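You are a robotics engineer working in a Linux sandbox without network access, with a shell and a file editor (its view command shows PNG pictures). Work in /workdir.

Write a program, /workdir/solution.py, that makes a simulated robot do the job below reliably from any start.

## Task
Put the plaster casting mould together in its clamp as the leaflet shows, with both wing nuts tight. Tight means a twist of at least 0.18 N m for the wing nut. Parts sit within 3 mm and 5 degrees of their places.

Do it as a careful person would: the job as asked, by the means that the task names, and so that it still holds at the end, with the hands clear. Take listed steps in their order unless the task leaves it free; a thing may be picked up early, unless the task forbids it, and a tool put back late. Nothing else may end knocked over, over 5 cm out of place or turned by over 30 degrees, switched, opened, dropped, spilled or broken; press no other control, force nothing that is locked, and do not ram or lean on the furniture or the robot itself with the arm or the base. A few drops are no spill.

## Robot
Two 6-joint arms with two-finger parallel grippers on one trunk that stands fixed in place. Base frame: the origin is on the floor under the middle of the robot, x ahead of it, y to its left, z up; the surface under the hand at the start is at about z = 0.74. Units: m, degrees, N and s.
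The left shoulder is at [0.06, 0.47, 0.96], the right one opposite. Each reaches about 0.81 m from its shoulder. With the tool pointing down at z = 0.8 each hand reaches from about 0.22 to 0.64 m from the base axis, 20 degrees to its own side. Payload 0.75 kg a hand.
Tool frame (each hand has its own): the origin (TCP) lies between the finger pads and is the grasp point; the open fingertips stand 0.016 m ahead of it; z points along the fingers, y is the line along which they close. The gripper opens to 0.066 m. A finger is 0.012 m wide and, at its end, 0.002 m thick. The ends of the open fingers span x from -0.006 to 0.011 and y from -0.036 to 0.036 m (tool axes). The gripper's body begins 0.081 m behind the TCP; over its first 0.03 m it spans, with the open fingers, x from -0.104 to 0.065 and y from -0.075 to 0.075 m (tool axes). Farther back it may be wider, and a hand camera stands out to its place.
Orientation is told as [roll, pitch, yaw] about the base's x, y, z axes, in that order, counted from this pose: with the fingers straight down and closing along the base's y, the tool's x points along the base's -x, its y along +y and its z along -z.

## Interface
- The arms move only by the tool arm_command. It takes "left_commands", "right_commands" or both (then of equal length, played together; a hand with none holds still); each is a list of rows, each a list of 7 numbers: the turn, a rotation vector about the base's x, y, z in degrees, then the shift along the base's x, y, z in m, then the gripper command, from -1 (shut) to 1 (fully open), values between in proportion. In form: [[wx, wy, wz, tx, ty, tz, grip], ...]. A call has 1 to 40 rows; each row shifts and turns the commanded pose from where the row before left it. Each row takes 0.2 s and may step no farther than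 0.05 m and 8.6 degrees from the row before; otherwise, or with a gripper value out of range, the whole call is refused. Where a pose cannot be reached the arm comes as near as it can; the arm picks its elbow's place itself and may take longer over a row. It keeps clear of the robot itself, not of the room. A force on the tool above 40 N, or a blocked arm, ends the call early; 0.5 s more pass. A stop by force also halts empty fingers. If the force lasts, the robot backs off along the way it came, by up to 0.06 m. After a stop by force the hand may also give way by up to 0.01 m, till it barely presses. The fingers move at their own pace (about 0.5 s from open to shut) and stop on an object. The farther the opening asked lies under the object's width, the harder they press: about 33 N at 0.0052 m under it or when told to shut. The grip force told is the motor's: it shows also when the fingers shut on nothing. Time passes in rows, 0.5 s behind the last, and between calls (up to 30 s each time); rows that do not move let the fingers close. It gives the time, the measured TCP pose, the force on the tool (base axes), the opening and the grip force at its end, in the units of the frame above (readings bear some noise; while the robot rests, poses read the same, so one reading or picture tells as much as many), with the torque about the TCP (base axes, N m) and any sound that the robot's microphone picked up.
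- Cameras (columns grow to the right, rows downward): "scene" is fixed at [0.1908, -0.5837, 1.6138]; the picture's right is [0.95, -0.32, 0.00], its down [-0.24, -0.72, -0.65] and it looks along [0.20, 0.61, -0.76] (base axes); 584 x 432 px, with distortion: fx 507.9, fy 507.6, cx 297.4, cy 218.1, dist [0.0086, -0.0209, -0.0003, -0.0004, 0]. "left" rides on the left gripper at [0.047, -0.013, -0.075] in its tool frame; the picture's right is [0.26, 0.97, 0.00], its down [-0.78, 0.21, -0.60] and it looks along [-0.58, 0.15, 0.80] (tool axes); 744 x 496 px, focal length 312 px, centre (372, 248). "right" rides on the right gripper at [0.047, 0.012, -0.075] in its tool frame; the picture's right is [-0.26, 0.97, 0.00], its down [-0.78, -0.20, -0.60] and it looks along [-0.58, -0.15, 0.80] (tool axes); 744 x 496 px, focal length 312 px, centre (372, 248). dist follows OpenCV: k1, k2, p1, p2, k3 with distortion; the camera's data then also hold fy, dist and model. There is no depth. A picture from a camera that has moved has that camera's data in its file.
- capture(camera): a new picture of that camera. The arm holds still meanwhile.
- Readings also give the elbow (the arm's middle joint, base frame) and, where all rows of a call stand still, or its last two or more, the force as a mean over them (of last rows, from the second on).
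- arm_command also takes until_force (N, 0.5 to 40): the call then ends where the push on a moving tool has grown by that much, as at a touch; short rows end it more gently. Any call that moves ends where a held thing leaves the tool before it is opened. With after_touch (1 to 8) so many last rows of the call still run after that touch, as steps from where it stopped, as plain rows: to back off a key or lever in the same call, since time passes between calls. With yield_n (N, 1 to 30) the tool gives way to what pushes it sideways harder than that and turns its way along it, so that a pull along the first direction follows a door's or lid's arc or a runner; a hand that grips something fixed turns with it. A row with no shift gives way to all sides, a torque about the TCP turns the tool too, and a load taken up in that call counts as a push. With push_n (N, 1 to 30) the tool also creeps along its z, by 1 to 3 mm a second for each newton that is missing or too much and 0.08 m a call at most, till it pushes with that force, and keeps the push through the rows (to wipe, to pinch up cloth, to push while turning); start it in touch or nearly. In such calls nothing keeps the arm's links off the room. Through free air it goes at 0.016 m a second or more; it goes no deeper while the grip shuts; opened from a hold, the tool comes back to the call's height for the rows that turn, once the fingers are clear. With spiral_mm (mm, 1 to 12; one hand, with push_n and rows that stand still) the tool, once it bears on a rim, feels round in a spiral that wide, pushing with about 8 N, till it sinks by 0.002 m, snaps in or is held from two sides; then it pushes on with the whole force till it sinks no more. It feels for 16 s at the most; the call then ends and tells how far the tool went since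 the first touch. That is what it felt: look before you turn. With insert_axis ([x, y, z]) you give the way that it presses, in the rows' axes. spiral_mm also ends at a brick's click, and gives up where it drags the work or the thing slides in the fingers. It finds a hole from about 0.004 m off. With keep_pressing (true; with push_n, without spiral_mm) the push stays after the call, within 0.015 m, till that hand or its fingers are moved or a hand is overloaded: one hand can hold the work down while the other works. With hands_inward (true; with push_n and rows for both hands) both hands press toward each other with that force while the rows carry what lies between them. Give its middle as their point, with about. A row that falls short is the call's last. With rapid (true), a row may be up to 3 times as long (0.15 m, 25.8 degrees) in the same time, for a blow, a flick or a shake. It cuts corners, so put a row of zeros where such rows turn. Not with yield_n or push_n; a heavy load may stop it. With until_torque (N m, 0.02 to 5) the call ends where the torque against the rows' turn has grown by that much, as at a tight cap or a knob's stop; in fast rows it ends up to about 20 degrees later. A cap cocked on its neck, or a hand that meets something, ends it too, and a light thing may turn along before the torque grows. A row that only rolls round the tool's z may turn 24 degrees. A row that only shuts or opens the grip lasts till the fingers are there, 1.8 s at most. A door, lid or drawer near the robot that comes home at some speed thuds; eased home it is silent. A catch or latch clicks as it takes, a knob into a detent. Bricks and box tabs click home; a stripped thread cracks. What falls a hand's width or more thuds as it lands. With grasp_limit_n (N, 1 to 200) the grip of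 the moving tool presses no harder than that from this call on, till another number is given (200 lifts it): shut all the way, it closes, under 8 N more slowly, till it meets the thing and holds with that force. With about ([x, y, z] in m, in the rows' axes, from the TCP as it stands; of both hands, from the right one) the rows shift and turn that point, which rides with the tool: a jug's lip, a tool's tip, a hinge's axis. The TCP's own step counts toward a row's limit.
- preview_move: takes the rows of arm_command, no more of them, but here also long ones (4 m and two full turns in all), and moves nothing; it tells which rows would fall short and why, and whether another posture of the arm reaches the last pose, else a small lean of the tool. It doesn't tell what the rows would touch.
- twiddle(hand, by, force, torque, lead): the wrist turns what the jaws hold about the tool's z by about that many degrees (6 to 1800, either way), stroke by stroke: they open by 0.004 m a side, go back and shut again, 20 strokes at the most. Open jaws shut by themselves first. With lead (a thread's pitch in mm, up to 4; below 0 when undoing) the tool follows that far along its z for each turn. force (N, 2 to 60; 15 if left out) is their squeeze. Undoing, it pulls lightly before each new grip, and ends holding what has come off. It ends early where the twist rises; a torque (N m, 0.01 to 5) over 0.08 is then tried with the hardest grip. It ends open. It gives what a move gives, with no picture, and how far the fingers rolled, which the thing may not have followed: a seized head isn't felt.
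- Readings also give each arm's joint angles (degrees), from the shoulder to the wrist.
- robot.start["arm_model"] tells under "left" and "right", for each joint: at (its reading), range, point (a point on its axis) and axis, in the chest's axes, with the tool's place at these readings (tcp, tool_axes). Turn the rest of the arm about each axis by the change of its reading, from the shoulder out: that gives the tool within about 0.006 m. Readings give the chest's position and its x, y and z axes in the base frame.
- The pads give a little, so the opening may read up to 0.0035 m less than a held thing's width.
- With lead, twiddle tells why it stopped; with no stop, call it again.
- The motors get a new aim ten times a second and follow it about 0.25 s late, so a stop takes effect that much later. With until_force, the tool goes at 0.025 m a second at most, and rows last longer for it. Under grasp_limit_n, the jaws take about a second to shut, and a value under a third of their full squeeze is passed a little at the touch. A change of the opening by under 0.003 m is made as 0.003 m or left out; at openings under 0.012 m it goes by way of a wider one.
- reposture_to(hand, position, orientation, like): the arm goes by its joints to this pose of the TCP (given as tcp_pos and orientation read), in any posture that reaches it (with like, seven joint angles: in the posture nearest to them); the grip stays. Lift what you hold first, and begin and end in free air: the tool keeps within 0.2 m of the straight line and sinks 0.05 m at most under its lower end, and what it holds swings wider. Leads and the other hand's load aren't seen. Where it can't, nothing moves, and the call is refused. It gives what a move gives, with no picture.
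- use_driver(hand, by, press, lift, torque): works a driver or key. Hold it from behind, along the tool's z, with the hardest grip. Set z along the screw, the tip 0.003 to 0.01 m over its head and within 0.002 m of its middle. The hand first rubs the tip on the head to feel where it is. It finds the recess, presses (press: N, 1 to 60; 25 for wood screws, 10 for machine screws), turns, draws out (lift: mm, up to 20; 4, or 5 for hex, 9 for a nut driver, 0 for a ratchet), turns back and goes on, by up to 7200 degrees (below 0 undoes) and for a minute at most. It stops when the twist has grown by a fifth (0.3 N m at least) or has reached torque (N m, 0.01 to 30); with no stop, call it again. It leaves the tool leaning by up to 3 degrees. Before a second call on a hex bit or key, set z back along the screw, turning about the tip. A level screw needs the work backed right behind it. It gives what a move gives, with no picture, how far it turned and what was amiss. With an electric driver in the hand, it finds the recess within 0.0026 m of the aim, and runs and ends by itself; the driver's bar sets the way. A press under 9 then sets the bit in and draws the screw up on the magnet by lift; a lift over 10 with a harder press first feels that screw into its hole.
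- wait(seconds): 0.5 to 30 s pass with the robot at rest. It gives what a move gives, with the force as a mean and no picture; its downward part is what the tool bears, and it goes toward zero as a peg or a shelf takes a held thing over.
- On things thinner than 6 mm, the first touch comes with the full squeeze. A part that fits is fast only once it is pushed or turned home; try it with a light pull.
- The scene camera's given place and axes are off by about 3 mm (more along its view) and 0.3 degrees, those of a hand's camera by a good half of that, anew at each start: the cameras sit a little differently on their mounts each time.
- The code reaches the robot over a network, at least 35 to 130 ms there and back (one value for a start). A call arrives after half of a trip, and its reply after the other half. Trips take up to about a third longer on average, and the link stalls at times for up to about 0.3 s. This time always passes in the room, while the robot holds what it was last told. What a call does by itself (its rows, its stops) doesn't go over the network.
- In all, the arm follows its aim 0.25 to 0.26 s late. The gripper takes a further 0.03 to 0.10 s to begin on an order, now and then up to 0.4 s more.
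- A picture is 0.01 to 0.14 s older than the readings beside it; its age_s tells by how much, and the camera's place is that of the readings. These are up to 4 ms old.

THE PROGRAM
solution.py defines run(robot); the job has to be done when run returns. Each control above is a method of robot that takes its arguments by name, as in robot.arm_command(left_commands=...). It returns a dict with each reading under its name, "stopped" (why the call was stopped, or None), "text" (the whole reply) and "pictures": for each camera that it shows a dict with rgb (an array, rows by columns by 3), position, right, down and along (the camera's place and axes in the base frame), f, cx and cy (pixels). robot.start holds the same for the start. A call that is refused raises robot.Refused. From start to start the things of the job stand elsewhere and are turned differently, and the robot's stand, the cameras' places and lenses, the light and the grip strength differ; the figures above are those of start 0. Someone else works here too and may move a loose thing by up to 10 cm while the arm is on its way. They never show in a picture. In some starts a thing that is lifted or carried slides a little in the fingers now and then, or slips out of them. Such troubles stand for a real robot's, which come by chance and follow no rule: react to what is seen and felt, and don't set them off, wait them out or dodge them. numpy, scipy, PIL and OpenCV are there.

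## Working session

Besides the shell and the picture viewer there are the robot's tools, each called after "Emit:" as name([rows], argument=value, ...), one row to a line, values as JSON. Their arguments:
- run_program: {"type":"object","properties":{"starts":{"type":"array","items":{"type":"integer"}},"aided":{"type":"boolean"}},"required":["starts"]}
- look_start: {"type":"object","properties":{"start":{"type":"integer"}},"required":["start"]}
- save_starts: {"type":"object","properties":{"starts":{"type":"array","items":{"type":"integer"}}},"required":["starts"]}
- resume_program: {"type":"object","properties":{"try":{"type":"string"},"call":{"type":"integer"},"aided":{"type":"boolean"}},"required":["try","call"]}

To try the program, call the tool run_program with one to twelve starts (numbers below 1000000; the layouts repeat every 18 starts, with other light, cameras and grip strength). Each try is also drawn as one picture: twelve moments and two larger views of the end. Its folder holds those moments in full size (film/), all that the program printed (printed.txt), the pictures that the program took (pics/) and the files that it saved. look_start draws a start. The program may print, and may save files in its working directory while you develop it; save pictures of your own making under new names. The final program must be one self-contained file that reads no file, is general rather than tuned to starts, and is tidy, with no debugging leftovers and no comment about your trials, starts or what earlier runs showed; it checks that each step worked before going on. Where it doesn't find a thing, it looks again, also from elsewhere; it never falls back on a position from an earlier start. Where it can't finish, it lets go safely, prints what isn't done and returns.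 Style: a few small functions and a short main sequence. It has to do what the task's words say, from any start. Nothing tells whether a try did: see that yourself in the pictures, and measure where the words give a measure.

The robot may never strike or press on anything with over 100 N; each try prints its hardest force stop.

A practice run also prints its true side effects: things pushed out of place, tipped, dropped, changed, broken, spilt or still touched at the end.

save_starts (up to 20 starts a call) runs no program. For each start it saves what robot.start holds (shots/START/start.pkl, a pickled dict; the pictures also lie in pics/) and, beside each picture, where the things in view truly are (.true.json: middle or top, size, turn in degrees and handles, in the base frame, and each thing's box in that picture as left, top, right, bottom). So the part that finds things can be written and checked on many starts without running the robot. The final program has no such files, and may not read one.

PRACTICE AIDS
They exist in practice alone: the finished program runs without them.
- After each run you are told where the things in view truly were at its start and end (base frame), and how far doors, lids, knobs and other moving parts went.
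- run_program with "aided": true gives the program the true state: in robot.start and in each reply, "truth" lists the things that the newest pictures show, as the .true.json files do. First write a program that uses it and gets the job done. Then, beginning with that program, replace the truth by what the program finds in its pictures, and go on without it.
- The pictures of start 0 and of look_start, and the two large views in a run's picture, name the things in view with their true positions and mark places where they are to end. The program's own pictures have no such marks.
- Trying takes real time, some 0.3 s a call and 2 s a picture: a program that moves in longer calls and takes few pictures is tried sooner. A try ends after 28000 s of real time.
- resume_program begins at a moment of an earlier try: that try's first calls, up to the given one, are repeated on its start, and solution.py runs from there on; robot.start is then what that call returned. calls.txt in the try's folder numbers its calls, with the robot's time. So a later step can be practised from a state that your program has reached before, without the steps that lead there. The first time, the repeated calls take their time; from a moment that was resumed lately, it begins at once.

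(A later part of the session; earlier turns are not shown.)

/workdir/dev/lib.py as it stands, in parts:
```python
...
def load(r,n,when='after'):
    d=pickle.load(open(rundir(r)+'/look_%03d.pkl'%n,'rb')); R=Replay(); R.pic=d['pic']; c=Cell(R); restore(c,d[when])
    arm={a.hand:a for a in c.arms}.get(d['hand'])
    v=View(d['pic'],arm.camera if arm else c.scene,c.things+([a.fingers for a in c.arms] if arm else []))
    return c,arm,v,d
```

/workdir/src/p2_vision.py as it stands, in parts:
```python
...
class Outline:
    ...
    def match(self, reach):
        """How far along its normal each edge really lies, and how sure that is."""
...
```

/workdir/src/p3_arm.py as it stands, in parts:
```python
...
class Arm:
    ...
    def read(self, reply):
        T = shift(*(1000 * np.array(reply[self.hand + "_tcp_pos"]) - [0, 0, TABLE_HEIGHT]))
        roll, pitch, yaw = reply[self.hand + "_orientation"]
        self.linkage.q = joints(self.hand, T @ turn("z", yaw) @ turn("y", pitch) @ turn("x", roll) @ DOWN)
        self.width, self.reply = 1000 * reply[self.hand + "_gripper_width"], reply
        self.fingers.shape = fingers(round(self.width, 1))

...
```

Emit:
run_program(starts=[145,163,181,151,169,143,134,135,136,137,138,139], aided=true)

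```text
start 145: the program ran to its end; ended at 1837 s after 996 calls; force stops 0; side effects: none; picture: runs/070_start145/film.png
truly, at the start (base frame, m): mould foot middle [0.481, 0.252, 0.754], turned 154.0 degrees; mould side middle [0.579, -0.138, 0.775], turned -86.0 degrees; mould side middle [0.432, -0.034, 0.775], turned 154.0 degrees; mould side middle [0.567, -0.354, 0.775], turned 164.0 degrees; mould side middle [0.323, -0.118, 0.775], turned -125.0 degrees; pouring collar middle [0.476, 0.444, 0.751], turned 51.0 degrees; clamp bar middle [0.661, 0.426, 0.746], turned 56.0 degrees; wing nut middle [0.597, -0.271, 0.75], turned 16.0 degrees; wing nut middle [0.445, 0.037, 0.75], turned 45.0 degrees
truly, at the end (base frame, m): mould foot middle [0.585, 0.05, 0.772], turned 90.0 degrees; mould side middle [0.586, 0.019, 0.807], turned 0.0 degrees; mould side middle [0.556, 0.05, 0.807], turned -90.0 degrees; mould side middle [0.586, 0.08, 0.807], turned -180.0 degrees; mould side middle [0.616, 0.05, 0.807], turned 90.0 degrees; pouring collar middle [0.587, 0.049, 0.847], turned -90.0 degrees; clamp bar middle [0.585, 0.051, 0.864], turned -91.0 degrees; wing nut middle [0.585, -0.035, 0.88], turned -101.0 degrees; wing nut middle [0.585, 0.135, 0.88], turned 47.0 degrees

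start 163: the program ran to its end; ended at 1778 s after 1050 calls; force stops 1, the hardest at 40 N; side effects: none; picture: runs/070_start163/film.png
truly, at the start (base frame, m): mould foot middle [0.481, 0.252, 0.754], turned 154.0 degrees; mould side middle [0.579, -0.138, 0.775], turned -86.0 degrees; mould side middle [0.432, -0.034, 0.775], turned 154.0 degrees; mould side middle [0.567, -0.354, 0.775], turned 164.0 degrees; mould side middle [0.323, -0.118, 0.775], turned -125.0 degrees; pouring collar middle [0.476, 0.444, 0.751], turned 51.0 degrees; clamp bar middle [0.661, 0.426, 0.746], turned 56.0 degrees; wing nut middle [0.597, -0.271, 0.75], turned 16.0 degrees; wing nut middle [0.445, 0.037, 0.75], turned 45.0 degrees
truly, at the end (base frame, m): mould foot middle [0.586, 0.05, 0.772], turned 90.0 degrees; mould side middle [0.586, 0.019, 0.807], turned 0.0 degrees; mould side middle [0.556, 0.05, 0.807], turned -90.0 degrees; mould side middle [0.586, 0.08, 0.807], turned 179.0 degrees; pouring collar middle [0.587, 0.049, 0.847], turned -91.0 degrees; clamp bar middle [0.586, 0.051, 0.864], turned -90.0 degrees; wing nut middle [0.585, -0.035, 0.88], turned -148.0 degrees; wing nut middle [0.585, 0.135, 0.88], turned 11.0 degrees

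start 181: the program ran to its end; ended at 1783 s after 1060 calls; force stops 0; side effects: none; picture: runs/070_start181/film.png
truly, at the start (base frame, m): mould foot middle [0.481, 0.252, 0.754], turned 154.0 degrees; mould side middle [0.579, -0.138, 0.775], turned -86.0 degrees; mould side middle [0.432, -0.034, 0.775], turned 154.0 degrees; mould side middle [0.567, -0.354, 0.775], turned 164.0 degrees; mould side middle [0.323, -0.118, 0.775], turned -125.0 degrees; pouring collar middle [0.476, 0.444, 0.751], turned 51.0 degrees; clamp bar middle [0.661, 0.426, 0.746], turned 56.0 degrees; wing nut middle [0.597, -0.271, 0.75], turned 16.0 degrees; wing nut middle [0.445, 0.037, 0.75], turned 45.0 degrees
truly, at the end (base frame, m): mould foot middle [0.585, 0.05, 0.772], turned 90.0 degrees; mould side middle [0.555, 0.049, 0.807], turned -90.0 degrees; mould side middle [0.586, 0.019, 0.807], turned 0.0 degrees; mould side middle [0.585, 0.079, 0.807], turned -180.0 degrees; pouring collar middle [0.586, 0.049, 0.847], turned -90.0 degrees; clamp bar middle [0.584, 0.051, 0.864], turned -90.0 degrees; wing nut middle [0.585, -0.035, 0.88], turned -24.0 degrees; wing nut middle [0.585, 0.135, 0.88], turned -74.0 degrees

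start 151: the program ran to its end; ended at 1674 s after 993 calls; force stops 1, the hardest at 48 N; side effects: none; picture: runs/070_start151/film.png
truly, at the start (base frame, m): mould foot middle [0.38, 0.238, 0.754], turned -66.0 degrees; mould side middle [0.527, -0.052, 0.775], turned -26.0 degrees; mould side middle [0.435, -0.245, 0.775], turned -134.0 degrees; mould side middle [0.541, -0.302, 0.775], turned -113.0 degrees; mould side middle [0.523, -0.153, 0.775], turned 109.0 degrees; pouring collar middle [0.527, 0.418, 0.751], turned -25.0 degrees; clamp bar middle [0.726, 0.434, 0.746], turned 58.0 degrees; wing nut middle [0.314, -0.046, 0.75], turned -65.0 degrees; wing nut middle [0.465, 0.099, 0.75], turned 22.0 degrees
truly, at the end (base frame, m): mould foot middle [0.586, 0.101, 0.772], turned -180.0 degrees; mould side middle [0.585, 0.07, 0.807], turned 0.0 degrees; mould side middle [0.555, 0.101, 0.807], turned -90.0 degrees; mould side middle [0.586, 0.131, 0.807], turned 180.0 degrees; pouring collar middle [0.585, 0.101, 0.847], turned 89.0 degrees; clamp bar middle [0.585, 0.101, 0.864], turned -91.0 degrees; wing nut middle [0.585, 0.185, 0.88], turned 138.0 degrees; wing nut middle [0.585, 0.015, 0.88], turned 45.0 degrees

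start 169: the program ran to its end; ended at 1612 s after 949 calls; force stops 0; side effects: none; picture: runs/070_start169/film.png
truly, at the start (base frame, m): mould foot middle [0.38, 0.238, 0.754], turned -66.0 degrees; mould side middle [0.527, -0.052, 0.775], turned -26.0 degrees; mould side middle [0.435, -0.245, 0.775], turned -134.0 degrees; mould side middle [0.541, -0.302, 0.775], turned -113.0 degrees; mould side middle [0.523, -0.153, 0.775], turned 109.0 degrees; pouring collar middle [0.527, 0.418, 0.751], turned -25.0 degrees; clamp bar middle [0.726, 0.434, 0.746], turned 58.0 degrees; wing nut middle [0.314, -0.046, 0.75], turned -65.0 degrees; wing nut middle [0.465, 0.099, 0.75], turned 22.0 degrees
truly, at the end (base frame, m): mould foot middle [0.585, 0.1, 0.772], turned -180.0 degrees; mould side middle [0.585, 0.07, 0.807], turned 0.0 degrees; mould side middle [0.555, 0.101, 0.807], turned -90.0 degrees; mould side middle [0.586, 0.131, 0.807], turned 180.0 degrees; pouring collar middle [0.585, 0.101, 0.847], turned 90.0 degrees; clamp bar middle [0.586, 0.101, 0.864], turned -90.0 degrees; wing nut middle [0.585, 0.185, 0.88], turned 44.0 degrees; wing nut middle [0.585, 0.015, 0.88], turned -54.0 degrees

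start 143: the program ran to its end; ended at 1624 s after 928 calls; force stops 0; side effects: none; picture: runs/070_start143/film.png
truly, at the start (base frame, m): mould foot middle [0.351, 0.178, 0.754], turned -90.0 degrees; mould side middle [0.366, -0.011, 0.775], turned 88.0 degrees; mould side middle [0.398, -0.245, 0.775], turned -180.0 degrees; mould side middle [0.657, -0.306, 0.775], turned -50.0 degrees; mould side middle [0.57, -0.222, 0.775], turned 104.0 degrees; pouring collar middle [0.421, 0.401, 0.751], turned -77.0 degrees; clamp bar middle [0.649, 0.328, 0.746], turned 102.0 degrees; wing nut middle [0.486, -0.156, 0.75], turned 117.0 degrees; wing nut middle [0.312, -0.142, 0.75], turned 11.0 degrees
truly, at the end (base frame, m): mould foot middle [0.536, 0.05, 0.772], turned -180.0 degrees; mould side middle [0.567, 0.05, 0.807], turned 90.0 degrees; mould side middle [0.536, 0.019, 0.807], turned 0.0 degrees; mould side middle [0.506, 0.049, 0.807], turned -90.0 degrees; mould side middle [0.536, 0.08, 0.807], turned -180.0 degrees; pouring collar middle [0.536, 0.05, 0.847], turned -180.0 degrees; clamp bar middle [0.536, 0.049, 0.864], turned 90.0 degrees; wing nut middle [0.535, -0.035, 0.88], turned -19.0 degrees; wing nut middle [0.535, 0.135, 0.88], turned 56.0 degrees

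start 134: the program ran to its end; ended at 1489 s after 875 calls; force stops 0; side effects: none; picture: runs/070_start134/film.png
truly, at the start (base frame, m): mould foot middle [0.36, -0.131, 0.754], turned 132.0 degrees; mould side middle [0.608, -0.47, 0.775], turned -87.0 degrees; mould side middle [0.486, -0.381, 0.775], turned -140.0 degrees; mould side middle [0.679, -0.237, 0.775], turned 89.0 degrees; mould side middle [0.317, -0.313, 0.775], turned 153.0 degrees; pouring collar middle [0.445, 0.29, 0.751], turned -69.0 degrees; clamp bar middle [0.664, 0.297, 0.746], turned -163.0 degrees; wing nut middle [0.372, -0.409, 0.75], turned 32.0 degrees; wing nut middle [0.492, -0.271, 0.75], turned -156.0 degrees
truly, at the end (base frame, m): mould foot middle [0.535, -0.05, 0.772], turned 90.0 degrees; mould side middle [0.535, -0.02, 0.807], turned -180.0 degrees; mould side middle [0.505, -0.05, 0.807], turned -90.0 degrees; mould side middle [0.535, -0.081, 0.807], turned 0.0 degrees; pouring collar middle [0.535, -0.051, 0.847], turned 0.0 degrees; clamp bar middle [0.534, -0.049, 0.864], turned -90.0 degrees; wing nut middle [0.535, -0.135, 0.88], turned 74.0 degrees; wing nut middle [0.535, 0.035, 0.88], turned 83.0 degrees

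start 135: the program ran to its end; ended at 1154 s after 694 calls; force stops 0; side effects: none; picture: runs/070_start135/film.png
truly, at the start (base frame, m): mould foot middle [0.341, 0.043, 0.754], turned 2.0 degrees; mould side middle [0.352, -0.139, 0.775], turned 28.0 degrees; mould side middle [0.419, -0.396, 0.775], turned 16.0 degrees; mould side middle [0.395, -0.333, 0.775], turned 0.0 degrees; mould side middle [0.583, -0.178, 0.775], turned 83.0 degrees; pouring collar middle [0.368, 0.212, 0.751], turned -16.0 degrees; clamp bar middle [0.627, 0.239, 0.746], turned 48.0 degrees; wing nut middle [0.592, -0.347, 0.75], turned -160.0 degrees; wing nut middle [0.589, -0.409, 0.75], turned -126.0 degrees
truly, at the end (base frame, m): mould foot middle [0.485, -0.1, 0.772], turned 0.0 degrees; mould side middle [0.485, -0.07, 0.807], turned -180.0 degrees; mould side middle [0.485, -0.13, 0.807], turned 0.0 degrees; mould side middle [0.454, -0.101, 0.807], turned -90.0 degrees; mould side middle [0.516, -0.1, 0.807], turned 90.0 degrees; pouring collar middle [0.485, -0.101, 0.847], turned 90.0 degrees; clamp bar middle [0.484, -0.099, 0.864], turned -90.0 degrees; wing nut middle [0.485, -0.185, 0.88], turned -106.0 degrees; wing nut middle [0.485, -0.015, 0.88], turned -96.0 degrees

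start 136: the program ran to its end; ended at 1297 s after 756 calls; force stops 0; side effects: none; picture: runs/070_start136/film.png
truly, at the start (base frame, m): mould foot middle [0.395, 0.312, 0.754], turned 6.0 degrees; mould side middle [0.518, -0.118, 0.775], turned 153.0 degrees; mould side middle [0.319, -0.031, 0.775], turned -29.0 degrees; mould side middle [0.625, 0.009, 0.775], turned 161.0 degrees; mould side middle [0.547, -0.284, 0.775], turned 32.0 degrees; pouring collar middle [0.409, 0.492, 0.751], turned 150.0 degrees; clamp bar middle [0.619, 0.442, 0.746], turned 97.0 degrees; wing nut middle [0.473, -0.222, 0.75], turned 94.0 degrees; wing nut middle [0.59, 0.094, 0.75], turned 59.0 degrees
truly, at the end (base frame, m): mould foot middle [0.485, 0.101, 0.772], turned 0.0 degrees; mould side middle [0.485, 0.131, 0.807], turned 180.0 degrees; mould side middle [0.455, 0.101, 0.807], turned -90.0 degrees; mould side middle [0.515, 0.101, 0.807], turned 90.0 degrees; mould side middle [0.485, 0.071, 0.807], turned 0.0 degrees; pouring collar middle [0.484, 0.102, 0.847], turned 0.0 degrees; clamp bar middle [0.486, 0.099, 0.864], turned 90.0 degrees; wing nut middle [0.485, 0.015, 0.88], turned 46.0 degrees; wing nut middle [0.485, 0.185, 0.88], turned 49.0 degrees

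start 137: the program ran to its end; ended at 1366 s after 740 calls; force stops 0; side effects: none; picture: runs/070_start137/film.png
truly, at the start (base frame, m): mould foot middle [0.326, 0.183, 0.754], turned -106.0 degrees; mould side middle [0.631, 0.004, 0.775], turned -96.0 degrees; mould side middle [0.583, -0.142, 0.775], turned -143.0 degrees; mould side middle [0.445, -0.204, 0.775], turned -74.0 degrees; mould side middle [0.594, -0.379, 0.775], turned 8.0 degrees; pouring collar middle [0.439, 0.437, 0.751], turned -12.0 degrees; clamp bar middle [0.608, 0.222, 0.746], turned -82.0 degrees; wing nut middle [0.467, -0.328, 0.75], turned 1.0 degrees; wing nut middle [0.38, -0.196, 0.75], turned 70.0 degrees
truly, at the end (base frame, m): mould foot middle [0.486, 0.0, 0.772], turned 180.0 degrees; mould side middle [0.486, 0.031, 0.807], turned 180.0 degrees; mould side middle [0.485, -0.03, 0.807], turned 0.0 degrees; mould side middle [0.455, 0.0, 0.807], turned -90.0 degrees; pouring collar middle [0.485, 0.0, 0.847], turned 180.0 degrees; clamp bar middle [0.485, 0.001, 0.864], turned -90.0 degrees; wing nut middle [0.485, 0.085, 0.88], turned 4.0 degrees; wing nut middle [0.485, -0.085, 0.88], turned 98.0 degrees

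start 138: the program ran to its end; ended at 1577 s after 955 calls; force stops 1, the hardest at 40 N; side effects: none; picture: runs/070_start138/film.png
truly, at the start (base frame, m): mould foot middle [0.393, 0.135, 0.754], turned -93.0 degrees; mould side middle [0.402, -0.267, 0.775], turned -141.0 degrees; mould side middle [0.329, -0.181, 0.775], turned 179.0 degrees; mould side middle [0.509, -0.277, 0.775], turned -68.0 degrees; mould side middle [0.72, -0.341, 0.775], turned -98.0 degrees; pouring collar middle [0.35, 0.292, 0.751], turned 39.0 degrees; clamp bar middle [0.613, 0.225, 0.746], turned -77.0 degrees; wing nut middle [0.444, -0.403, 0.75], turned 63.0 degrees; wing nut middle [0.42, 0.024, 0.75], turned -5.0 degrees
truly, at the end (base frame, m): mould foot middle [0.535, -0.05, 0.772], turned 180.0 degrees; mould side middle [0.566, -0.05, 0.807], turned 90.0 degrees; mould side middle [0.536, -0.08, 0.807], turned 0.0 degrees; mould side middle [0.536, -0.02, 0.807], turned -180.0 degrees; mould side middle [0.505, -0.05, 0.807], turned -90.0 degrees; pouring collar middle [0.537, -0.051, 0.847], turned -180.0 degrees; clamp bar middle [0.536, -0.05, 0.864], turned -90.0 degrees; wing nut middle [0.535, 0.035, 0.88], turned -105.0 degrees; wing nut middle [0.535, -0.135, 0.88], turned -67.0 degrees

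start 139: the program ran to its end; ended at 1278 s after 753 calls; force stops 0; side effects: none; picture: runs/070_start139/film.png
truly, at the start (base frame, m): mould foot middle [0.465, 0.308, 0.754], turned 86.0 degrees; mould side middle [0.612, -0.021, 0.775], turned -155.0 degrees; mould side middle [0.333, -0.088, 0.775], turned 129.0 degrees; mould side middle [0.473, -0.051, 0.775], turned -49.0 degrees; mould side middle [0.515, -0.15, 0.775], turned -174.0 degrees; pouring collar middle [0.567, 0.566, 0.751], turned 99.0 degrees; clamp bar middle [0.725, 0.395, 0.746], turned -12.0 degrees; wing nut middle [0.26, -0.132, 0.75], turned -111.0 degrees; wing nut middle [0.625, -0.249, 0.75], turned 164.0 degrees
truly, at the end (base frame, m): mould foot middle [0.486, 0.1, 0.772], turned 90.0 degrees; mould side middle [0.456, 0.099, 0.807], turned -90.0 degrees; mould side middle [0.517, 0.1, 0.807], turned 90.0 degrees; mould side middle [0.486, 0.13, 0.807], turned -180.0 degrees; mould side middle [0.486, 0.069, 0.807], turned 0.0 degrees; pouring collar middle [0.487, 0.099, 0.847], turned 0.0 degrees; clamp bar middle [0.484, 0.1, 0.864], turned -90.0 degrees; wing nut middle [0.485, 0.015, 0.88], turned 50.0 degrees; wing nut middle [0.485, 0.185, 0.88], turned -120.0 degrees
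```

```bash
cd /workdir/dev; python t25.py 70; for d in ../runs/070_*; do echo $d; grep -v '^\[' $d/printed.txt | grep -v '^ *$'; grep -E "STOPPED.*force|TEXT" $d/printed.txt | cut -c1-160; grep -E "SPANNER" $d/printed.txt | head -2;  grep REL $d/printed.txt | tail -2 | cut -c1-80; done
```

```text
070_start134 | R 2208+2179=4387(0.25) | L 2218+2179=4397(0.66) | R 2217+2199=4416(0.66) | L 2258+2199=4457(0.38) | R 2258+2222=4480(0.66) | L 2292+2222=4514(0.42) | R 2292+2222=4514(0.68) | L 2302+2221=4523(2.44) 

070_start135 | R 2210+2184=4394(0.58) | L 2210+2184=4394(0.57) | R 2210+2205=4415(0.73) | L 2211+2205=4416(0.97) | R 2211+2206=4417(0.66) 

070_start136 | L 2168+2247=4415(0.69) | R 2168+2248=4416(0.84) | L 2171+2248=4419(0.67) 

070_start137 | R 2207+2185=4392(0.25) | L 2216+2185=4401(0.65) | R 2216+2197=4413(0.66) 

070_start138 | R 2047+2174=4221(0.14) | L 2061+2174=4235(0.15) | R 2061+2220=4281(0.20) | L 2114+2220=4334(0.18) | R 2114+2258=4372(0.53) | L 2158+2257=4415(0.39) | R 2158+2261=4419(0.74) | L 2201+2258=4459(0.63) | R 2201+2266=4467(0.81) | L 2205+2265=4470(0.69) 

070_start139 | L 2160+2243=4403(0.77) | R 2160+2244=4404(0.66) | L 2160+2244=4404(0.76) 

070_start143 | L 2168+2208=4376(0.38) | R 2167+2247=4414(0.34) | L 2176+2247=4423(0.68) | R 2175+2284=4459(0.39) | L 2177+2284=4461(0.78) | R 2177+2316=4493(0.55) | L 2178+2314=4492(0.72) | R 2178+2313=4491(0.65) 

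070_start145 | L 128+2214=2342(0.10) 277+2214=2491(0.10) 387+2214=2601(0.08) 536+2214=2750(0.09) 684+2214=2898(0.05) 826+2214=3040(0.10) 979+2214=3193(0.09) 1110+2214=3324(0.06) 1265+2214=3479(0.10) 1411+2214=3625(0.05) 1568+2214=3782(0.09) 1714+2214=3928(0.09) 1828+2214=4042(0.06) 1972+2214=4186(0.12) 2100+2214=4314(0.23) 2112+2214=4326(0.16) | L 2159+2214=4373(0.70) | R 2159+2215=4374(0.33) | L 2171+2215=4386(0.68) 

070_start151 | L 2190+2031=4221(0.14) | R 2190+2076=4266(0.28) | L 2232+2076=4308(0.71) | R 2232+2100=4332(0.20) | L 2279+2099=4378(0.32) | R 2278+2157=4435(0.41) | L 2278+2157=4435(1.05) | R 2278+2161=4439(0.78) 

070_start163 | L 2155+2206=4361(0.32) | R 2170+2229=4399(0.62) | L 2208+2229=4437(0.64) | R 2208+2262=4470(0.32) | L 2209+2262=4471(0.85) | R 2209+2262=4471(0.34) 

070_start169 | L 2176+2218=4394(0.51) | R 2176+2254=4430(0.33) | L 2177+2254=4431(0.71) | R 2176+2260=4436(0.77) 

070_start181 | L 2207+2396=4603(0.23) | R 2207+2434=4641(0.23) | L 2246+2434=4680(0.40) | R 2245+2474=4719(0.27) | L 2256+2474=4730(0.68) | R 2255+2499=4754(0.37) | L 2293+2498=4791(0.44) | R 2292+2498=4790(0.15) | L 2293+2498=4791(0.75) 

../runs/070_start134
The mould is together and both wing nuts are tight.
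[439 866s] SPANNER left wing nut left tilt 19 gap 7.95 count 0 head 55
[587 1096s] SPANNER right wing nut right tilt 4 gap 7.51 count 0 head 55
[856 1457s] REL met -0 gap -0.18 yaw 163 turned -0 count 2222 [(124, -90.0, 0), 
[874 1483s] REL met -96 gap -0.44 yaw 173 turned 10 count 2303 [(124, -90.0, 0),
../runs/070_start135
The mould is together and both wing nuts are tight.
[374 713s] SPANNER left wing nut right tilt 13 gap 7.66 count 0 head 55
[498 890s] SPANNER right wing nut right tilt 4 gap 7.36 count 0 head 55
[680 1134s] REL met -1 gap 0.13 yaw 174 turned 1 count 2211 [(124, -90.0, 0), (1
[693 1150s] REL met -4 gap -0.28 yaw 164 turned 1 count 2206 [(124, -90.0, 0), (
../runs/070_start136
The mould is together and both wing nuts are tight.
[463 893s] SPANNER right wing nut left tilt 13 gap 7.82 count 0 head 95
[595 1075s] SPANNER left wing nut left tilt 4 gap 7.61 count 0 head 55
[741 1276s] REL met -55 gap -0.01 yaw 136 turned 0 count 2249 [(124, 90.0, 0), (
[755 1293s] REL met -48 gap 0.00 yaw 139 turned 3 count 2171 [(124, 90.0, 0), (1
../runs/070_start137
Trying again, since the bar is not where it was.
The mould is together and both wing nuts are tight.
[451 928s] SPANNER left wing nut left tilt 4 gap 7.82 count 0 head 55
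[574 1124s] SPANNER right wing nut right tilt 4 gap 7.35 count 0 head 55
[720 1333s] REL met -18 gap 0.38 yaw 94 turned 9 count 2217 [(124, -90.0, 0), (1
[739 1360s] REL met -31 gap -0.13 yaw 9 turned 12 count 2196 [(124, -90.0, 0), (
../runs/070_start138
Trying again, since the fingers did not get a good hold of the side.
Trying again, since the fingers did not get a good hold of the side.
The mould is together and both wing nuts are tight.
[211 446s] STOPPED stopped in row 2 (right hand): the force on the tool passed its limit at 40 N (the readings are from after the stop); the commanded pose is n
[450 899s] SPANNER left wing nut left tilt 16 gap 7.65 count 0 head 80
[598 1115s] SPANNER right wing nut right tilt 4 gap 7.46 count 0 head 55
[934 1544s] REL met -46 gap -0.51 yaw 22 turned 8 count 2269 [(124, -90.0, 0), (
[954 1572s] REL met -83 gap -0.45 yaw 164 turned 5 count 2385 [(124, -90.0, 0), 
../runs/070_start139
The mould is together and both wing nuts are tight.
[444 846s] SPANNER right wing nut left tilt 13 gap 7.49 count 0 head 95
[588 1044s] SPANNER left wing nut left tilt 4 gap 7.62 count 0 head 55
[736 1254s] REL met -60 gap -0.19 yaw 140 turned 1 count 2244 [(124, -90.0, 0), 
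[752 1273s] REL met -56 gap 0.33 yaw 150 turned -0 count 2159 [(124, -90.0, 0), 
../runs/070_start143
Trying again, since the side has slipped out of the hand.
Trying again, since the side has turned too far in the hand.
Trying again, since the side has slipped out of the hand.
Trying again, since the collar is not where it was.
Trying again, since the bar has slipped out of the hand.
The mould is together and both wing nuts are tight.
[499 1028s] SPANNER right wing nut right tilt 19 gap 7.98 count 0 head 55
[627 1212s] SPANNER left wing nut left tilt 4 gap 7.74 count 0 head 55
[910 1593s] REL met -55 gap 0.15 yaw 146 turned 1 count 2179 [(124, 90.0, 0), (1
[927 1617s] REL met -78 gap -0.59 yaw 71 turned -1 count 2315 [(124, 90.0, 0), (
../runs/070_start145
Trying again, since the side has turned too far in the hand.
Trying again, since the side has turned too far in the hand.
Trying again, since the side has turned too far in the hand.
Trying again, since the side has turned too far in the hand.
Trying again, since the side has turned too far in the hand.
Trying again, since the side has turned too far in the hand.
Trying again, since the left wing nut is not to be seen on its rod.
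The mould is together and both wing nuts are tight.
[775 1489s] TEXT confirm nut 2 calls -> loose
[607 1209s] SPANNER right wing nut right tilt 31 gap 7.66 count 0 head 55
[809 1553s] SPANNER right wing nut right tilt 28 gap -0.22 count 2214 head 55
[977 1804s] REL met -6 gap 0.09 yaw 169 turned 1 count 2215 [(124, -91.0, 0), (1
[995 1832s] REL met -53 gap -0.13 yaw 138 turned 11 count 2188 [(124, -91.0, 0),
../runs/070_start151
The mould is together and both wing nuts are tight.
[534 1036s] TEXT astray [  40.5   50.7   35.6    1.8   57.2 -154.9] [  39.1   55.4   36.8    0.5   59.3 -156. ] [  39.1   55.4    0.    36.7    0.5   59.2 -156.
[537 1041s] STOPPED stopped in row 11 (left hand): the force on the tool passed its limit at 48 N (the readings are from after the stop); the commanded pose is 
[466 928s] SPANNER right wing nut left tilt 34 gap 7.63 count 0 head 55
[709 1307s] SPANNER left wing nut left tilt 7 gap 7.70 count 0 head 55
[979 1652s] REL met 52 gap -0.37 yaw 48 turned 0 count 2282 [(124, -91.0, 0), (1
[992 1668s] REL met -52 gap -0.15 yaw 135 turned 5 count 2343 [(124, -91.0, 0), 
../runs/070_start163
Trying again, since the side has turned too far in the hand.
Trying again, since the side has turned too far in the hand.
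Trying again, since the side has turned too far in the hand.
Trying again, since the side has slipped out of the hand.
Trying again, since the side has turned too far in the hand.
The mould is together and both wing nuts are tight.
[918 1612s] STOPPED stopped in row 3 (left hand): the force on the tool passed its limit at 40 N (the readings are from after the stop); the commanded pose is n
[574 1126s] SPANNER right wing nut right tilt 28 gap 7.80 count 0 head 55
[772 1418s] SPANNER left wing nut left tilt 13 gap 7.71 count 0 head 55
[1021 1738s] REL met -8 gap -0.25 yaw 101 turned 2 count 2190 [(124, -90.0, 0), 
[1049 1771s] REL met 46 gap -0.53 yaw 122 turned 0 count 2262 [(124, -90.0, 0), 
../runs/070_start169
The mould is together and both wing nuts are tight.
[268 508s] TEXT confirm side 0 calls -> loose
[492 950s] SPANNER right wing nut left tilt 34 gap 7.69 count 0 head 55
[751 1344s] SPANNER left wing nut left tilt 7 gap 7.95 count 0 head 55
[923 1580s] REL met -35 gap -0.14 yaw 134 turned 1 count 2177 [(124, -90.0, 0), 
[948 1606s] REL met 47 gap -0.15 yaw 36 turned 5 count 2259 [(124, -90.0, 0), (1
../runs/070_start181
Trying again, since the side has slipped out of the hand.
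Trying again, since the side has turned too far in the hand.
The mould is together and both wing nuts are tight.
[298 602s] TEXT confirm side 0 calls -> loose
[500 992s] SPANNER right wing nut right tilt 31 gap 7.64 count 0 head 55
[723 1336s] SPANNER left wing nut left tilt 13 gap 7.72 count 0 head 55
[1044 1752s] REL met -75 gap 0.17 yaw 65 turned 0 count 2319 [(124, -90.0, 0), (
[1059 1778s] REL met -100 gap -0.67 yaw 16 turned 0 count 2294 [(124, -90.0, 0),
```

```bash
cd /workdir/dev; cat > t28.py <<'EOF'
# count vs truth per stroke
import sys,glob,pickle,re,numpy as np
for d in sorted(sum((glob.glob('/workdir/runs/%03d_start%s'%(int(a.split('.')[0]),(a.split('.')+['*'])[1])) for a in sys.argv[1:]),[])):
    L=open(d+'/printed.txt').read().split('\n'); last={}; tot={}; n=None; rolls=[]
    print(d)
    for l in L:
        m=re.match(r'\[(\d+) \d+s\] +(.*)',l)
        if not m: continue
        t=m[2]
        if t.startswith('look'): n=int(t.split()[1]); sc=re.findall(r'nu\??(-?\d+)',t)
        if t.startswith('SPANNER'): side=t.split()[1][0]; print('  ',m[1],t)
        if t.startswith('roll'): rolls.append(t.split()[1]+'/'+t.split()[3])
        if t.startswith(('SPANNER','REL')):
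            tr=[x for x in pickle.load(open(d+'/look_%03d.pkl'%n,'rb'))['truth'] or []]; bar=[x for x in tr if 'bar' in x['name']]
            dd=None;z=None
            for x in tr:
                if 'nut' in x['name'] and bar:
                    s='l' if x['centre'][1]>bar[0]['centre'][1] else 'r'
                    if s in last:
                        e=(last[s]-x['yaw']+60)%360-60; tot[s]=tot.get(s,0)+e
                        if s==side: dd=e; z=x['centre'][2]
                    last[s]=x['yaw']
            if t.startswith('REL'):
                w=t.split(); print('     %s look %d met %s to %s gap %s turned %s true %s  count %s true %s z %s sc %s %s'%(m[1],n,w[2],rolls[-1] if rolls else '',w[4],w[8],dd,w[10],tot.get(side),z,sc,'<<<<' if dd is not None and abs(dd-float(w[8]))>12 else ''))
            rolls=[]
EOF
python t28.py 70.138 70.151 70.181 | grep -B2 -A2 -E "<<<<|runs"
```

```text
/workdir/runs/070_start138
   450 SPANNER left wing nut left tilt 16 gap 7.65 count 0 head 80
     457 look 156 met -124 to 30/0.09 gap 7.67 turned 51 true 51.0  count 51 true 51.0 z 0.887 sc ['83', '58'] 
     466 look 157 met -73 to 82/0.12 gap 7.57 turned 65 true 65.0  count 116 true 116.0 z 0.887 sc ['79', '51'] 
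     473 look 158 met -10 to 144/0.13 gap 7.08 turned 145 true -35.0  count 261 true 81.0 z 0.888 sc ['83', '89'] <<<<
     480 look 159 met -44 to 110/0.07 gap 6.80 turned 143 true 143.0  count 404 true 224.0 z 0.887 sc ['87'] 
     492 look 160 met -80 to 74/0.10 gap 6.48 turned 144 true 144.0  count 548 true 368.0 z 0.887 sc ['85', '82'] 
--
   939 SPANNER left wing nut left tilt 16 gap -0.21 count 2380 head 80
     954 look 210 met -83 to -60/0.69 gap -0.45 turned 5 true 4.0  count 2385 true 2205.0 z 0.88 sc ['93'] 
/workdir/runs/070_start151
   466 SPANNER right wing nut left tilt 34 gap 7.63 count 0 head 55
     472 look 163 met -50 to 105/0.10 gap 7.60 turned 94 true 93.0  count 94 true 93.0 z 0.887 sc ['34'] 
--
     525 look 170 met -71 to 84/0.05 gap 5.78 turned 117 true 116.0  count 452 true 451.0 z 0.886 sc ['41'] 
     536 look 171 met 44 to 164/0.22 gap 5.92 turned 39 true 40.0  count 492 true 491.0 z 0.886 sc ['21'] 
     547 look 172 met -92 to 65/0.09 gap 5.30 turned 156 true -24.0  count 648 true 467.0 z 0.886 sc ['71'] <<<<
     556 look 173 met -118 to 37/0.07 gap 4.80 turned 40 true 39.0  count 688 true 506.0 z 0.886 sc ['52'] 
     563 look 174 met -78 to 77/0.07 gap 5.84 turned 105 true 105.0  count 793 true 611.0 z 0.886 sc ['34'] 
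--
   982 SPANNER right wing nut left tilt 34 gap 0.10 count 2338 head 55
     992 look 224 met -52 to -46/0.78 gap -0.15 turned 5 true 4.0  count 2343 true 2161.0 z 0.88 sc ['81'] 
/workdir/runs/070_start181
   500 SPANNER right wing nut right tilt 31 gap 7.64 count 0 head 55
     507 look 179 met -56 to 98/0.18 gap 7.63 turned 89 true 88.0  count 89 true 88.0 z 0.887 sc ['49'] 
--
     687 look 201 met -95 to 59/0.11 gap 0.75 turned 107 true 106.0  count 1864 true 1863.0 z 0.881 sc ['42'] 
     695 look 202 met 3 to 157/0.11 gap 0.64 turned 101 true 101.0  count 1965 true 1964.0 z 0.881 sc ['42'] 
     704 look 203 met -69 to 84/0.09 gap 0.62 turned 84 true 266.0  count 2049 true 2230.0 z 0.881 sc ['43'] <<<<
     711 look 204 met 9 to 163/0.22 gap 0.25 turned 113 true 112.0  count 2162 true 2342.0 z 0.881 sc ['40'] 
     718 look 205 met -54 to -2/0.28 gap 0.61 turned 54 true 54.0  count 2216 true 2396.0 z 0.881 sc ['81'] 
```

```bash
cd /workdir/dev; python t28.py 70.145 70.163 | grep -B2 -A2 -E "<<<<|runs"; grep -E "PLAN|PICK|PLACE|RETARGET|Trying" ../runs/070_start145/printed.txt | cut -c1-170 | head -70
```

```text
/workdir/runs/070_start145
   607 SPANNER right wing nut right tilt 31 gap 7.66 count 0 head 55
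     614 look 209 met -56 to 99/0.06 gap 7.43 turned 104 true 104.0  count 104 true 104.0 z 0.887 sc ['54'] 
--
   982 SPANNER left wing nut left tilt 13 gap -0.11 count 2176 head 55
     995 look 268 met -53 to -35/0.68 gap -0.13 turned 11 true 12.0  count 2188 true 2171.0 z 0.88 sc ['87'] 
/workdir/runs/070_start163
   574 SPANNER right wing nut right tilt 28 gap 7.80 count 0 head 55
     582 look 196 met -56 to 98/0.04 gap 7.59 turned 120 true 120.0  count 120 true 120.0 z 0.887 sc ['44'] 
[36 100s] PLAN foot at [485.1 253.6  14.5] left t35 s0 l0 w42 cost 3.4 seat margin 5 0.4s
[47 122s] PICK foot left t35 s0 l0 w42 w 41.4 in hand [ 0.7 -0.   0.6 -0.1  0.2  0.5] score 0.93
[47 122s] PLACE foot foot [ 0.  0. 18.  0.  0.  0.] cost 0.0
[90 201s] PLACED foot off [ 0.3 -1.   0.   0.   0.  -0.1] score 0.85 
[90 201s] PLAN side at [436.  -33.9  35. ] left t30 s0 l-5 w16 cost 15.5 seat margin 5 4.4s
[102 224s] PICK side left t30 s0 l-5 w16 w 16.9 in hand [-2.9 -0.7 -1.2 -0.6  1.8  3.5] score 0.77
Trying again, since the side has turned too far in the hand.
[102 224s] PLACE side spot [401.1 165.1   0.    0.    0.  120. ] cost 17.4
[114 248s] PLACED side off [-0.8  0.6  0.  -0.   0.  -0.3] score 0.99 
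[114 248s] PLAN side at [374.8 149.2  35. ] left t30 s0 l-5 w16 cost 19.4 seat margin 5 4.4s
[122 261s] PICK side left t30 s0 l-5 w16 w 15.8 in hand [-0.8 -0.6 -1.4  0.2  4.   3.9] score 0.77
Trying again, since the side has turned too far in the hand.
[122 261s] PLACE side spot [401.1 165.1   0.    0.    0.  120. ] cost 20.5
[132 275s] PLACED side off [-2.8  3.6  0.   0.  -0.  -1. ] score 0.98 
[132 275s] PLAN side at [373.1 146.3  35. ] left t30 s0 l-5 w16 cost 18.5 seat margin 5 4.4s
[140 288s] PICK side left t30 s0 l-5 w16 w 17.5 in hand [-1.1 -1.1 -0.9 -3.4  0.9  4.2] score 0.82
[140 288s] PLACE side back side [  0.3   0.   10.8   9.4  -9.4 -89.6] cost 6.0
[147 307s] RETARGET
Trying again, since the side has turned too far in the hand.
[147 307s] PLACE side spot [401.1 165.1   0.    0.    0.  120. ] cost 23.6
[157 336s] PLACED side off [-1.5  1.4  0.   0.  -0.   0. ] score 1.00 
[157 336s] PLAN side at [374.6 148.   35. ] left t30 s0 l-5 w16 cost 23.4 seat margin 5 4.4s
[168 356s] PICK side left t30 s0 l-5 w16 w 15.6 in hand [-1.7  0.3  0.7  0.9  0.9  3. ] score 0.85
Trying again, since the side has turned too far in the hand.
[168 356s] PLACE side spot [401.1 165.1   0.    0.    0.  120. ] cost 26.5
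[177 368s] PLACED side off [-0.4 -0.3  0.  -0.   0.  -0.2] score 0.99 
[177 368s] PLAN side at [ 328.5 -115.9   35. ] right t5 s0 l0 w16 cost 21.7 SPOT margin 5 4.3s
[190 393s] PICK side right t5 s0 l0 w16 w 16.3 in hand [ 0.4  0.6 -0.2  0.2 -0.6 -0.4] score 0.91
[190 393s] PLACE side spot [375.  -80.2   0.    0.    0.    0. ] cost 21.4
[199 411s] PLACED side off [ 3.4  1.6  0.  -0.   0.  -0.4] score 0.99 
[199 411s] PLAN side at [378.6 -48.4  35. ] left t30 s0 l-5 w16 cost 18.8 seat margin 5 4.9s
[212 437s] PICK side left t30 s0 l-5 w16 w 17.1 in hand [-1.5 -0.8  0.5 -2.6  1.4  5. ] score 0.77
[212 437s] PLACE side back side [  0.3   0.   10.8   9.4  -9.4 -89.6] cost 6.0
[220 464s] RETARGET
Trying again, since the side has turned too far in the hand.
[220 464s] PLACE side spot [445.1 276.1   0.    0.    0.  150. ] cost 22.6
[232 493s] PLACED side off [ 2.3  0.3  0.   0.  -0.   0. ] score 1.00 
[232 493s] PLAN side at [427.9 250.9  35. ] left t30 s0 l-5 w16 cost 23.4 seat margin 5 3.7s
[242 510s] PICK side left t30 s0 l-5 w16 w 15.6 in hand [-1.5  0.1  0.1  1.3  0.8  3.4] score 0.81
Trying again, since the side has turned too far in the hand.
[242 510s] PLACE side spot [445.1 276.1   0.    0.    0.  150. ] cost 25.5
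[251 523s] PLACED side off [ 1.1 -0.3  0.   0.   0.   0.1] score 0.99 
[251 523s] PLAN side at [429.3 250.7  35. ] left t30 s0 l-5 w16 cost 22.4 seat margin 5 4.6s
[259 536s] PICK side left t30 s0 l-5 w16 w 16.7 in hand [-2.  -0.7  0.6 -2.   1.2  4.3] score 0.81
[259 536s] PLACE side back side [  0.3   0.   10.8   9.4  -9.4 -89.6] cost 6.0
[277 573s] PLACED side off [  0.4   0.7   3.2 -12.    0.1   0.6] score 0.80 
[277 573s] PLAN side at [ 571.6 -354.2   35. ] right t5 s0 l0 w16 cost 4.3 SPOT margin 5 4.0s
[290 602s] PICK side right t5 s0 l0 w16 w 16.5 in hand [ 0.   0.5 -2.4 -0.6  0.  -0.2] score 0.93
[290 602s] PLACE side spot [ 359.9 -126.1    0.     0.     0.   -30. ] cost 4.0
[302 620s] PLACED side off [-0.2  2.  -0.  -0.  -0.  -0.6] score 1.00 
[302 620s] PLAN side at [376.1 -98.3  35. ] left t-30 s0 l0 w16 cost 1.5 seat margin 5 0.3s
[317 642s] PICK side left t-30 s0 l0 w16 w 16.5 in hand [ 0.1  0.9 -2.   3.3  0.1  2.4] score 0.85
[317 642s] PLACE side left side [ 0.  0. 14.  0.  0.  0.] cost 0.0
[339 681s] PLACED side off [-0.1 -0.8  0.   0.  -0.   0. ] score 0.71 
[339 681s] PLAN side at [ 583.2 -136.6   35. ] right t-20 s0 l0 w16 cost 14.2 SPOT margin 5 2.7s
[354 708s] PICK side right t-20 s0 l0 w16 w 16.1 in hand [ 1.6  0.2 -3.  -1.4  0.3  0. ] score 0.93
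[354 708s] PLACE side spot [401.1 -15.1   0.    0.    0.   60. ] cost 13.0
[364 725s] PLACED side off [ 3.6  0.1 -0.  -0.  -0.   0.1] score 1.00 
[364 725s] PLAN side at [376.7   3.1  35. ] left t45 s0 l5 w16 cost 10.4 seat margin 5 3.0s
[376 748s] PICK side left t45 s0 l5 w16 w 19.0 in hand [-0.9  1.8 -0.7  4.5  0.7 -3.5] score 0.93
[376 748s] PLACE side right side [  0.   0.  14.   0.   0. 180.] cost 0.0
[402 809s] PLACED side off [-0.1 -0.6 -0.   0.   0.  -0. ] score 0.97 
[402 809s] PLAN side at [373.2 151.4  35. ] left t-20 s0 l5 w16 cost 9.3 seat margin 5 1.3s
[415 835s] PICK side left t-20 s0 l5 w16 w 16.0 in hand [ 1.  -0.8 -0.3 -0.4 -0.2  0.4] score 0.93
[415 835s] PLACE side front side [ 0.  0. 14.  0.  0. 90.] cost 0.0
[441 881s] PLACED side off [ 0.5 -0.7  0.   0.   0.   0.5] score 0.84 
[441 881s] PLAN collar at [478.9 445.6  11. ] left t30 s0 l0 w24 cost 2.2 seat margin 5 0.2s
[452 902s] PICK collar left t30 s0 l0 w24 w 24.5 in hand [-0.9  0.8 -0.   1.5 -0.9  3.3] score 0.99
[452 902s] PLACE collar collar [  0.   0.  78.  -0.  -0. -90.] cost 0.0
[476 950s] PLACED collar off [ 1.1  1.7  0.   0.  -0.  89.9] score 0.94 
```

```bash
cd /workdir; sed -n 60,215p src/p1_shapes.py
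```

```text
def upright(T):
    """The nearest pose that stands on the table."""
    return shift(*T[:2, 3]) @ turn("z", bearing([T[0, 0] + T[1, 1], T[1, 0] - T[0, 1]]))


def lever(points):
    """How points move under a small twist about the origin."""
    swing = np.radians(np.cross(np.eye(3), points[..., None, :])).swapaxes(-1, -2)
    return np.concatenate([np.broadcast_to(np.eye(3), swing.shape), swing], -1)


def adjoint(T):
    """Takes a small twist in the frame T to one about the origin."""
    R = T[:3, :3]
    return np.block([[R, -lever(T[:3, 3])[:, 3:] @ R], [np.zeros((3, 3)), R]])


DOWN = turn("y", 180)


# ---------------------------------------------------------------- shapes

class Block:
    """A convex solid between two polygons, less its holes."""

    def __init__(self, low, high, stuff=None, holes=()):
        self.low, self.high = low, high = np.array(low, float), np.array(high, float)
        self.stuff, self.holes = stuff, holes
        caps = [np.cross(p, np.roll(p, -1, 0)).sum(0) for p in (low, high)]
        normals = unit(np.vstack([np.cross(np.roll(low, -1, 0) - low, high - low), *caps]))
        on = np.vstack([low, low[0], high[0]])
        self.normals = normals * np.sign(((on - (low + high).mean(0) / 2) * normals).sum(1))[:, None]
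        self.offsets = (self.normals * on).sum(1)

    def gap(self, points):
        """Roughly how far points lie outside the solid."""
        outside = (points @ self.normals.T - self.offsets).max(-1)
        return np.max([outside] + [-hole.gap(points) for hole in self.holes], 0)

    def span(self, origin, rays, grow=0.0):
        """Where rays enter and leave the solid, and the normals there."""
        slope = rays @ self.normals.T
        slope[np.abs(slope) < 1e-9] = 1e-9
        t = (self.offsets + grow - self.normals @ origin) / slope
        enter, leave = np.where(slope < 0, t, -1e4), np.where(slope > 0, t, 1e4)
        return enter.max(1), leave.min(1), self.normals[enter.argmax(1)], self.normals[leave.argmin(1)]

    def edges(self, step):
        """Rows of point, direction and, on a curved wall, the normals on either side."""
        k = len(self.low)
        pair = np.c_[self.normals[:k], np.roll(self.normals[:k], 1, 0)]
        curved = (pair[:, :3] * pair[:, 3:]).sum(1, keepdims=True) > 0.9
        start = np.vstack([self.low, self.high, self.low])
        along = np.vstack([np.roll(self.low, -1, 0), np.roll(self.high, -1, 0), self.high]) - start
        counts = np.maximum(1, np.round(norm(along, axis=1) / step)).astype(int)
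        i = np.repeat(np.arange(3 * k), counts)
        share = np.concatenate([(np.arange(n) + 0.5) / n for n in counts])[:, None]
        return np.c_[start[i] + share * along[i], unit(along)[i], np.vstack([0 * pair, 0 * pair, pair * curved])[i]]


class Shape:
    """Blocks, with points along their edges. A block of no material only marks room to keep out of."""

    def __init__(self, *blocks, step=3.0):
        self.blocks, self.step = blocks, step
        rows = [(b, np.vstack([c.edges(step) for c in (b, *b.holes)])) for b in blocks if b.stuff is not None]
        self.edges = np.vstack([e[b.gap(e[:, :3]) < 0.03] for b, e in rows])
        self.points = self.edges[:, :3]
        self.centre = (self.points.min(0) + self.points.max(0)) / 2
        self.radius = norm(self.points - self.centre, axis=1).max() + step
        (x0, y0, z0), (x1, y1, _) = self.points.min(0), self.points.max(0)
        self.sole = np.array(rect(x0, x1, y0, y1, z0))

    def gap(self, points):
        points = points[norm(points - self.centre, axis=1) < self.radius + 30]
        return min(block.gap(points).min(initial=30) for block in self.blocks)


def clearance(shape, T, other, other_T):
    """Roughly the least distance between two shapes, up to 30 mm."""
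    if norm(carry(T, shape.centre) - carry(other_T, other.centre)) > shape.radius + other.radius + 30:
        return 30
    between = inv(T) @ other_T
    return min(shape.gap(carry(between, other.points)), other.gap(carry(inv(between), shape.points)))


def rect(x0, x1, y0, y1, z):
    return [[x1, y0, z], [x1, y1, z], [x0, y1, z], [x0, y0, z]]


def box(x0, x1, y0, y1, z0, z1, stuff=BLACK, holes=()):
    return Block(rect(x0, x1, y0, y1, z0), rect(x0, x1, y0, y1, z1), stuff, holes)


def square(a, b, z0, z1, stuff=None, holes=()):
    return Block(rect(-a, a, -a, a, z0), rect(-b, b, -b, b, z1), stuff, holes)


def cone(r0, r1, z0, z1, stuff=None, holes=(), x=0, y=0, n=32):
    a = np.arange(n) * 2 * np.pi / n
    low, high = (np.c_[x + r * np.cos(a), y + r * np.sin(a), np.full(n, z)] for r, z in ((r0, z0), (r1, z1)))
    return Block(low, high, stuff, holes)


def mitred(inner, outer, z):
    return [(outer, outer, z), (-outer, outer, z), (-inner, inner, z), (inner, inner, z)]


BOARD_TOP, FOOT_FLOOR, SIDE_HEIGHT, RECESS, COLLAR_HEIGHT, BAR_HEIGHT = 18, 14, 70, 6, 22, 12
ROD_Y, ROD_TOP = 85, 145
CAVITY = cone(22, 31, 0, SIDE_HEIGHT)
WING = np.array([(9.8, 1), (14.4, 5.4), (19.6, 11.5), (19.4, 16.3), (18.5, 18.4), (15.8, 20.3), (10.8, 18.6), (7.1, 10.7)])
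SHAPES = {
    "clamp": Shape(
        box(-78, 78, -115.2, 115.2, 0, 16.7, PINE),
        Block(rect(-78, 78, -115.2, 115.2, 16.7), rect(-76.7, 76.7, -113.9, 113.9, BOARD_TOP), PINE),
        square(67.7, 67.7, BOARD_TOP, 23.5, TEAK, [square(57, 57, BOARD_TOP, 22), square(57, 58.7, 22, 23.5)]),
        *[cone(3.6, 3.6, 24.8, ROD_TOP - 0.5, STEEL, y=y, n=24) for y in (ROD_Y, -ROD_Y)],
        *[cone(7.3, 7.3, BOARD_TOP, 24.8, STEEL, y=y, n=6) for y in (ROD_Y, -ROD_Y)], step=4),
    "leaflet": Shape(
        Block(rect(0, 2, -210, 210, 0), rect(148, 150, -210, 210, 257), PLASTER),
        Block(rect(0, 200, -210, 210, 0), rect(148, 200, -210, 210, 257)), step=10),
    "foot": Shape(
        square(56, 56, 0, 19.8, PLASTER, [square(45.5, 45.5, FOOT_FLOOR, 18), square(45.5, 47.5, 18, 19.8)]),
        cone(20.8, 20.8, FOOT_FLOOR, 27, PLASTER), cone(20.8, 19, 27, 29, PLASTER)),
    "side": Shape(
        Block(mitred(15.56, 44.8, 0), mitred(21.83, 44.8, 68.9), PLASTER, [CAVITY]),
        Block(mitred(21.83, 44.8, 68.9), mitred(21.93, 43.8, SIDE_HEIGHT), PLASTER, [CAVITY])),
    "collar": Shape(square(56, 56, 0, COLLAR_HEIGHT, PLASTER, [
        square(47.5, 45.5, 0, 2), square(45.5, 45.5, 2, RECESS), cone(30, 34, RECESS, COLLAR_HEIGHT)])),
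    "bar": Shape(box(-24.9, 24.9, -103, 103, 0, BAR_HEIGHT, TEAK, [
        cone(14.9, 14.9, 0, BAR_HEIGHT), *[cone(4.6, 4.6, 0, BAR_HEIGHT, y=y, n=16) for y in (ROD_Y, -ROD_Y)]])),
    "nut": Shape(
        cone(9.6, 7.6, 0, 10.6, SHADE, [cone(4.4, 4.4, 0, 10.6, n=16)], n=24),
        *[Block(*(np.c_[np.full(len(WING), x), s * WING[:, 0], WING[:, 1]] for x in (-1.8, 1.8)), SHADE)
          for s in (1, -1)], step=2),
}
TABLE_AND_TRUNK = [(Shape(box(-500, 1500, -1500, 1500, -50, 0, TABLE), box(-500, 178, -1500, 1500, 0, 140), step=1000), np.eye(4))]
FOREARM_SHAPE = Shape(box(0, 190, -22, 22, -15, 15), box(190, 320, -38, 38, -22, 22), step=8)
FINGER = [(16.4, -1.6, 8.3, 0.2, 1.7), (-30, -17.7, 17.6, 4.5, 22), (-75, -29, 26.6, 8.7, 27)]


@lru_cache(None)
def fingers(width):
    """Both fingers in the tool's frame, from the tips back."""
    outlines = [[rect(x0, x1, s * (width / 2 + inner), s * (width / 2 + outer), z)
                 for z, x0, x1, inner, outer in FINGER] for s in (1, -1)]
    return Shape(*[Block(a, b, BLACK) for finger in outlines for a, b in zip(finger, finger[1:])])


@lru_cache(None)
def gripper(width, hand):
    """The fingers with the gripper's body, its cameras and the wrist."""
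    camera = -12 if hand == "left" else 12
    return Shape(*fingers(width).blocks, box(-30, 25, -76, 76, -105, -75), box(-104, -35, -22, 22, -128, -82),
                 box(25, 62, camera - 11, camera + 11, -100, -66), cone(33, 33, -215, -105, n=8), step=6)
```

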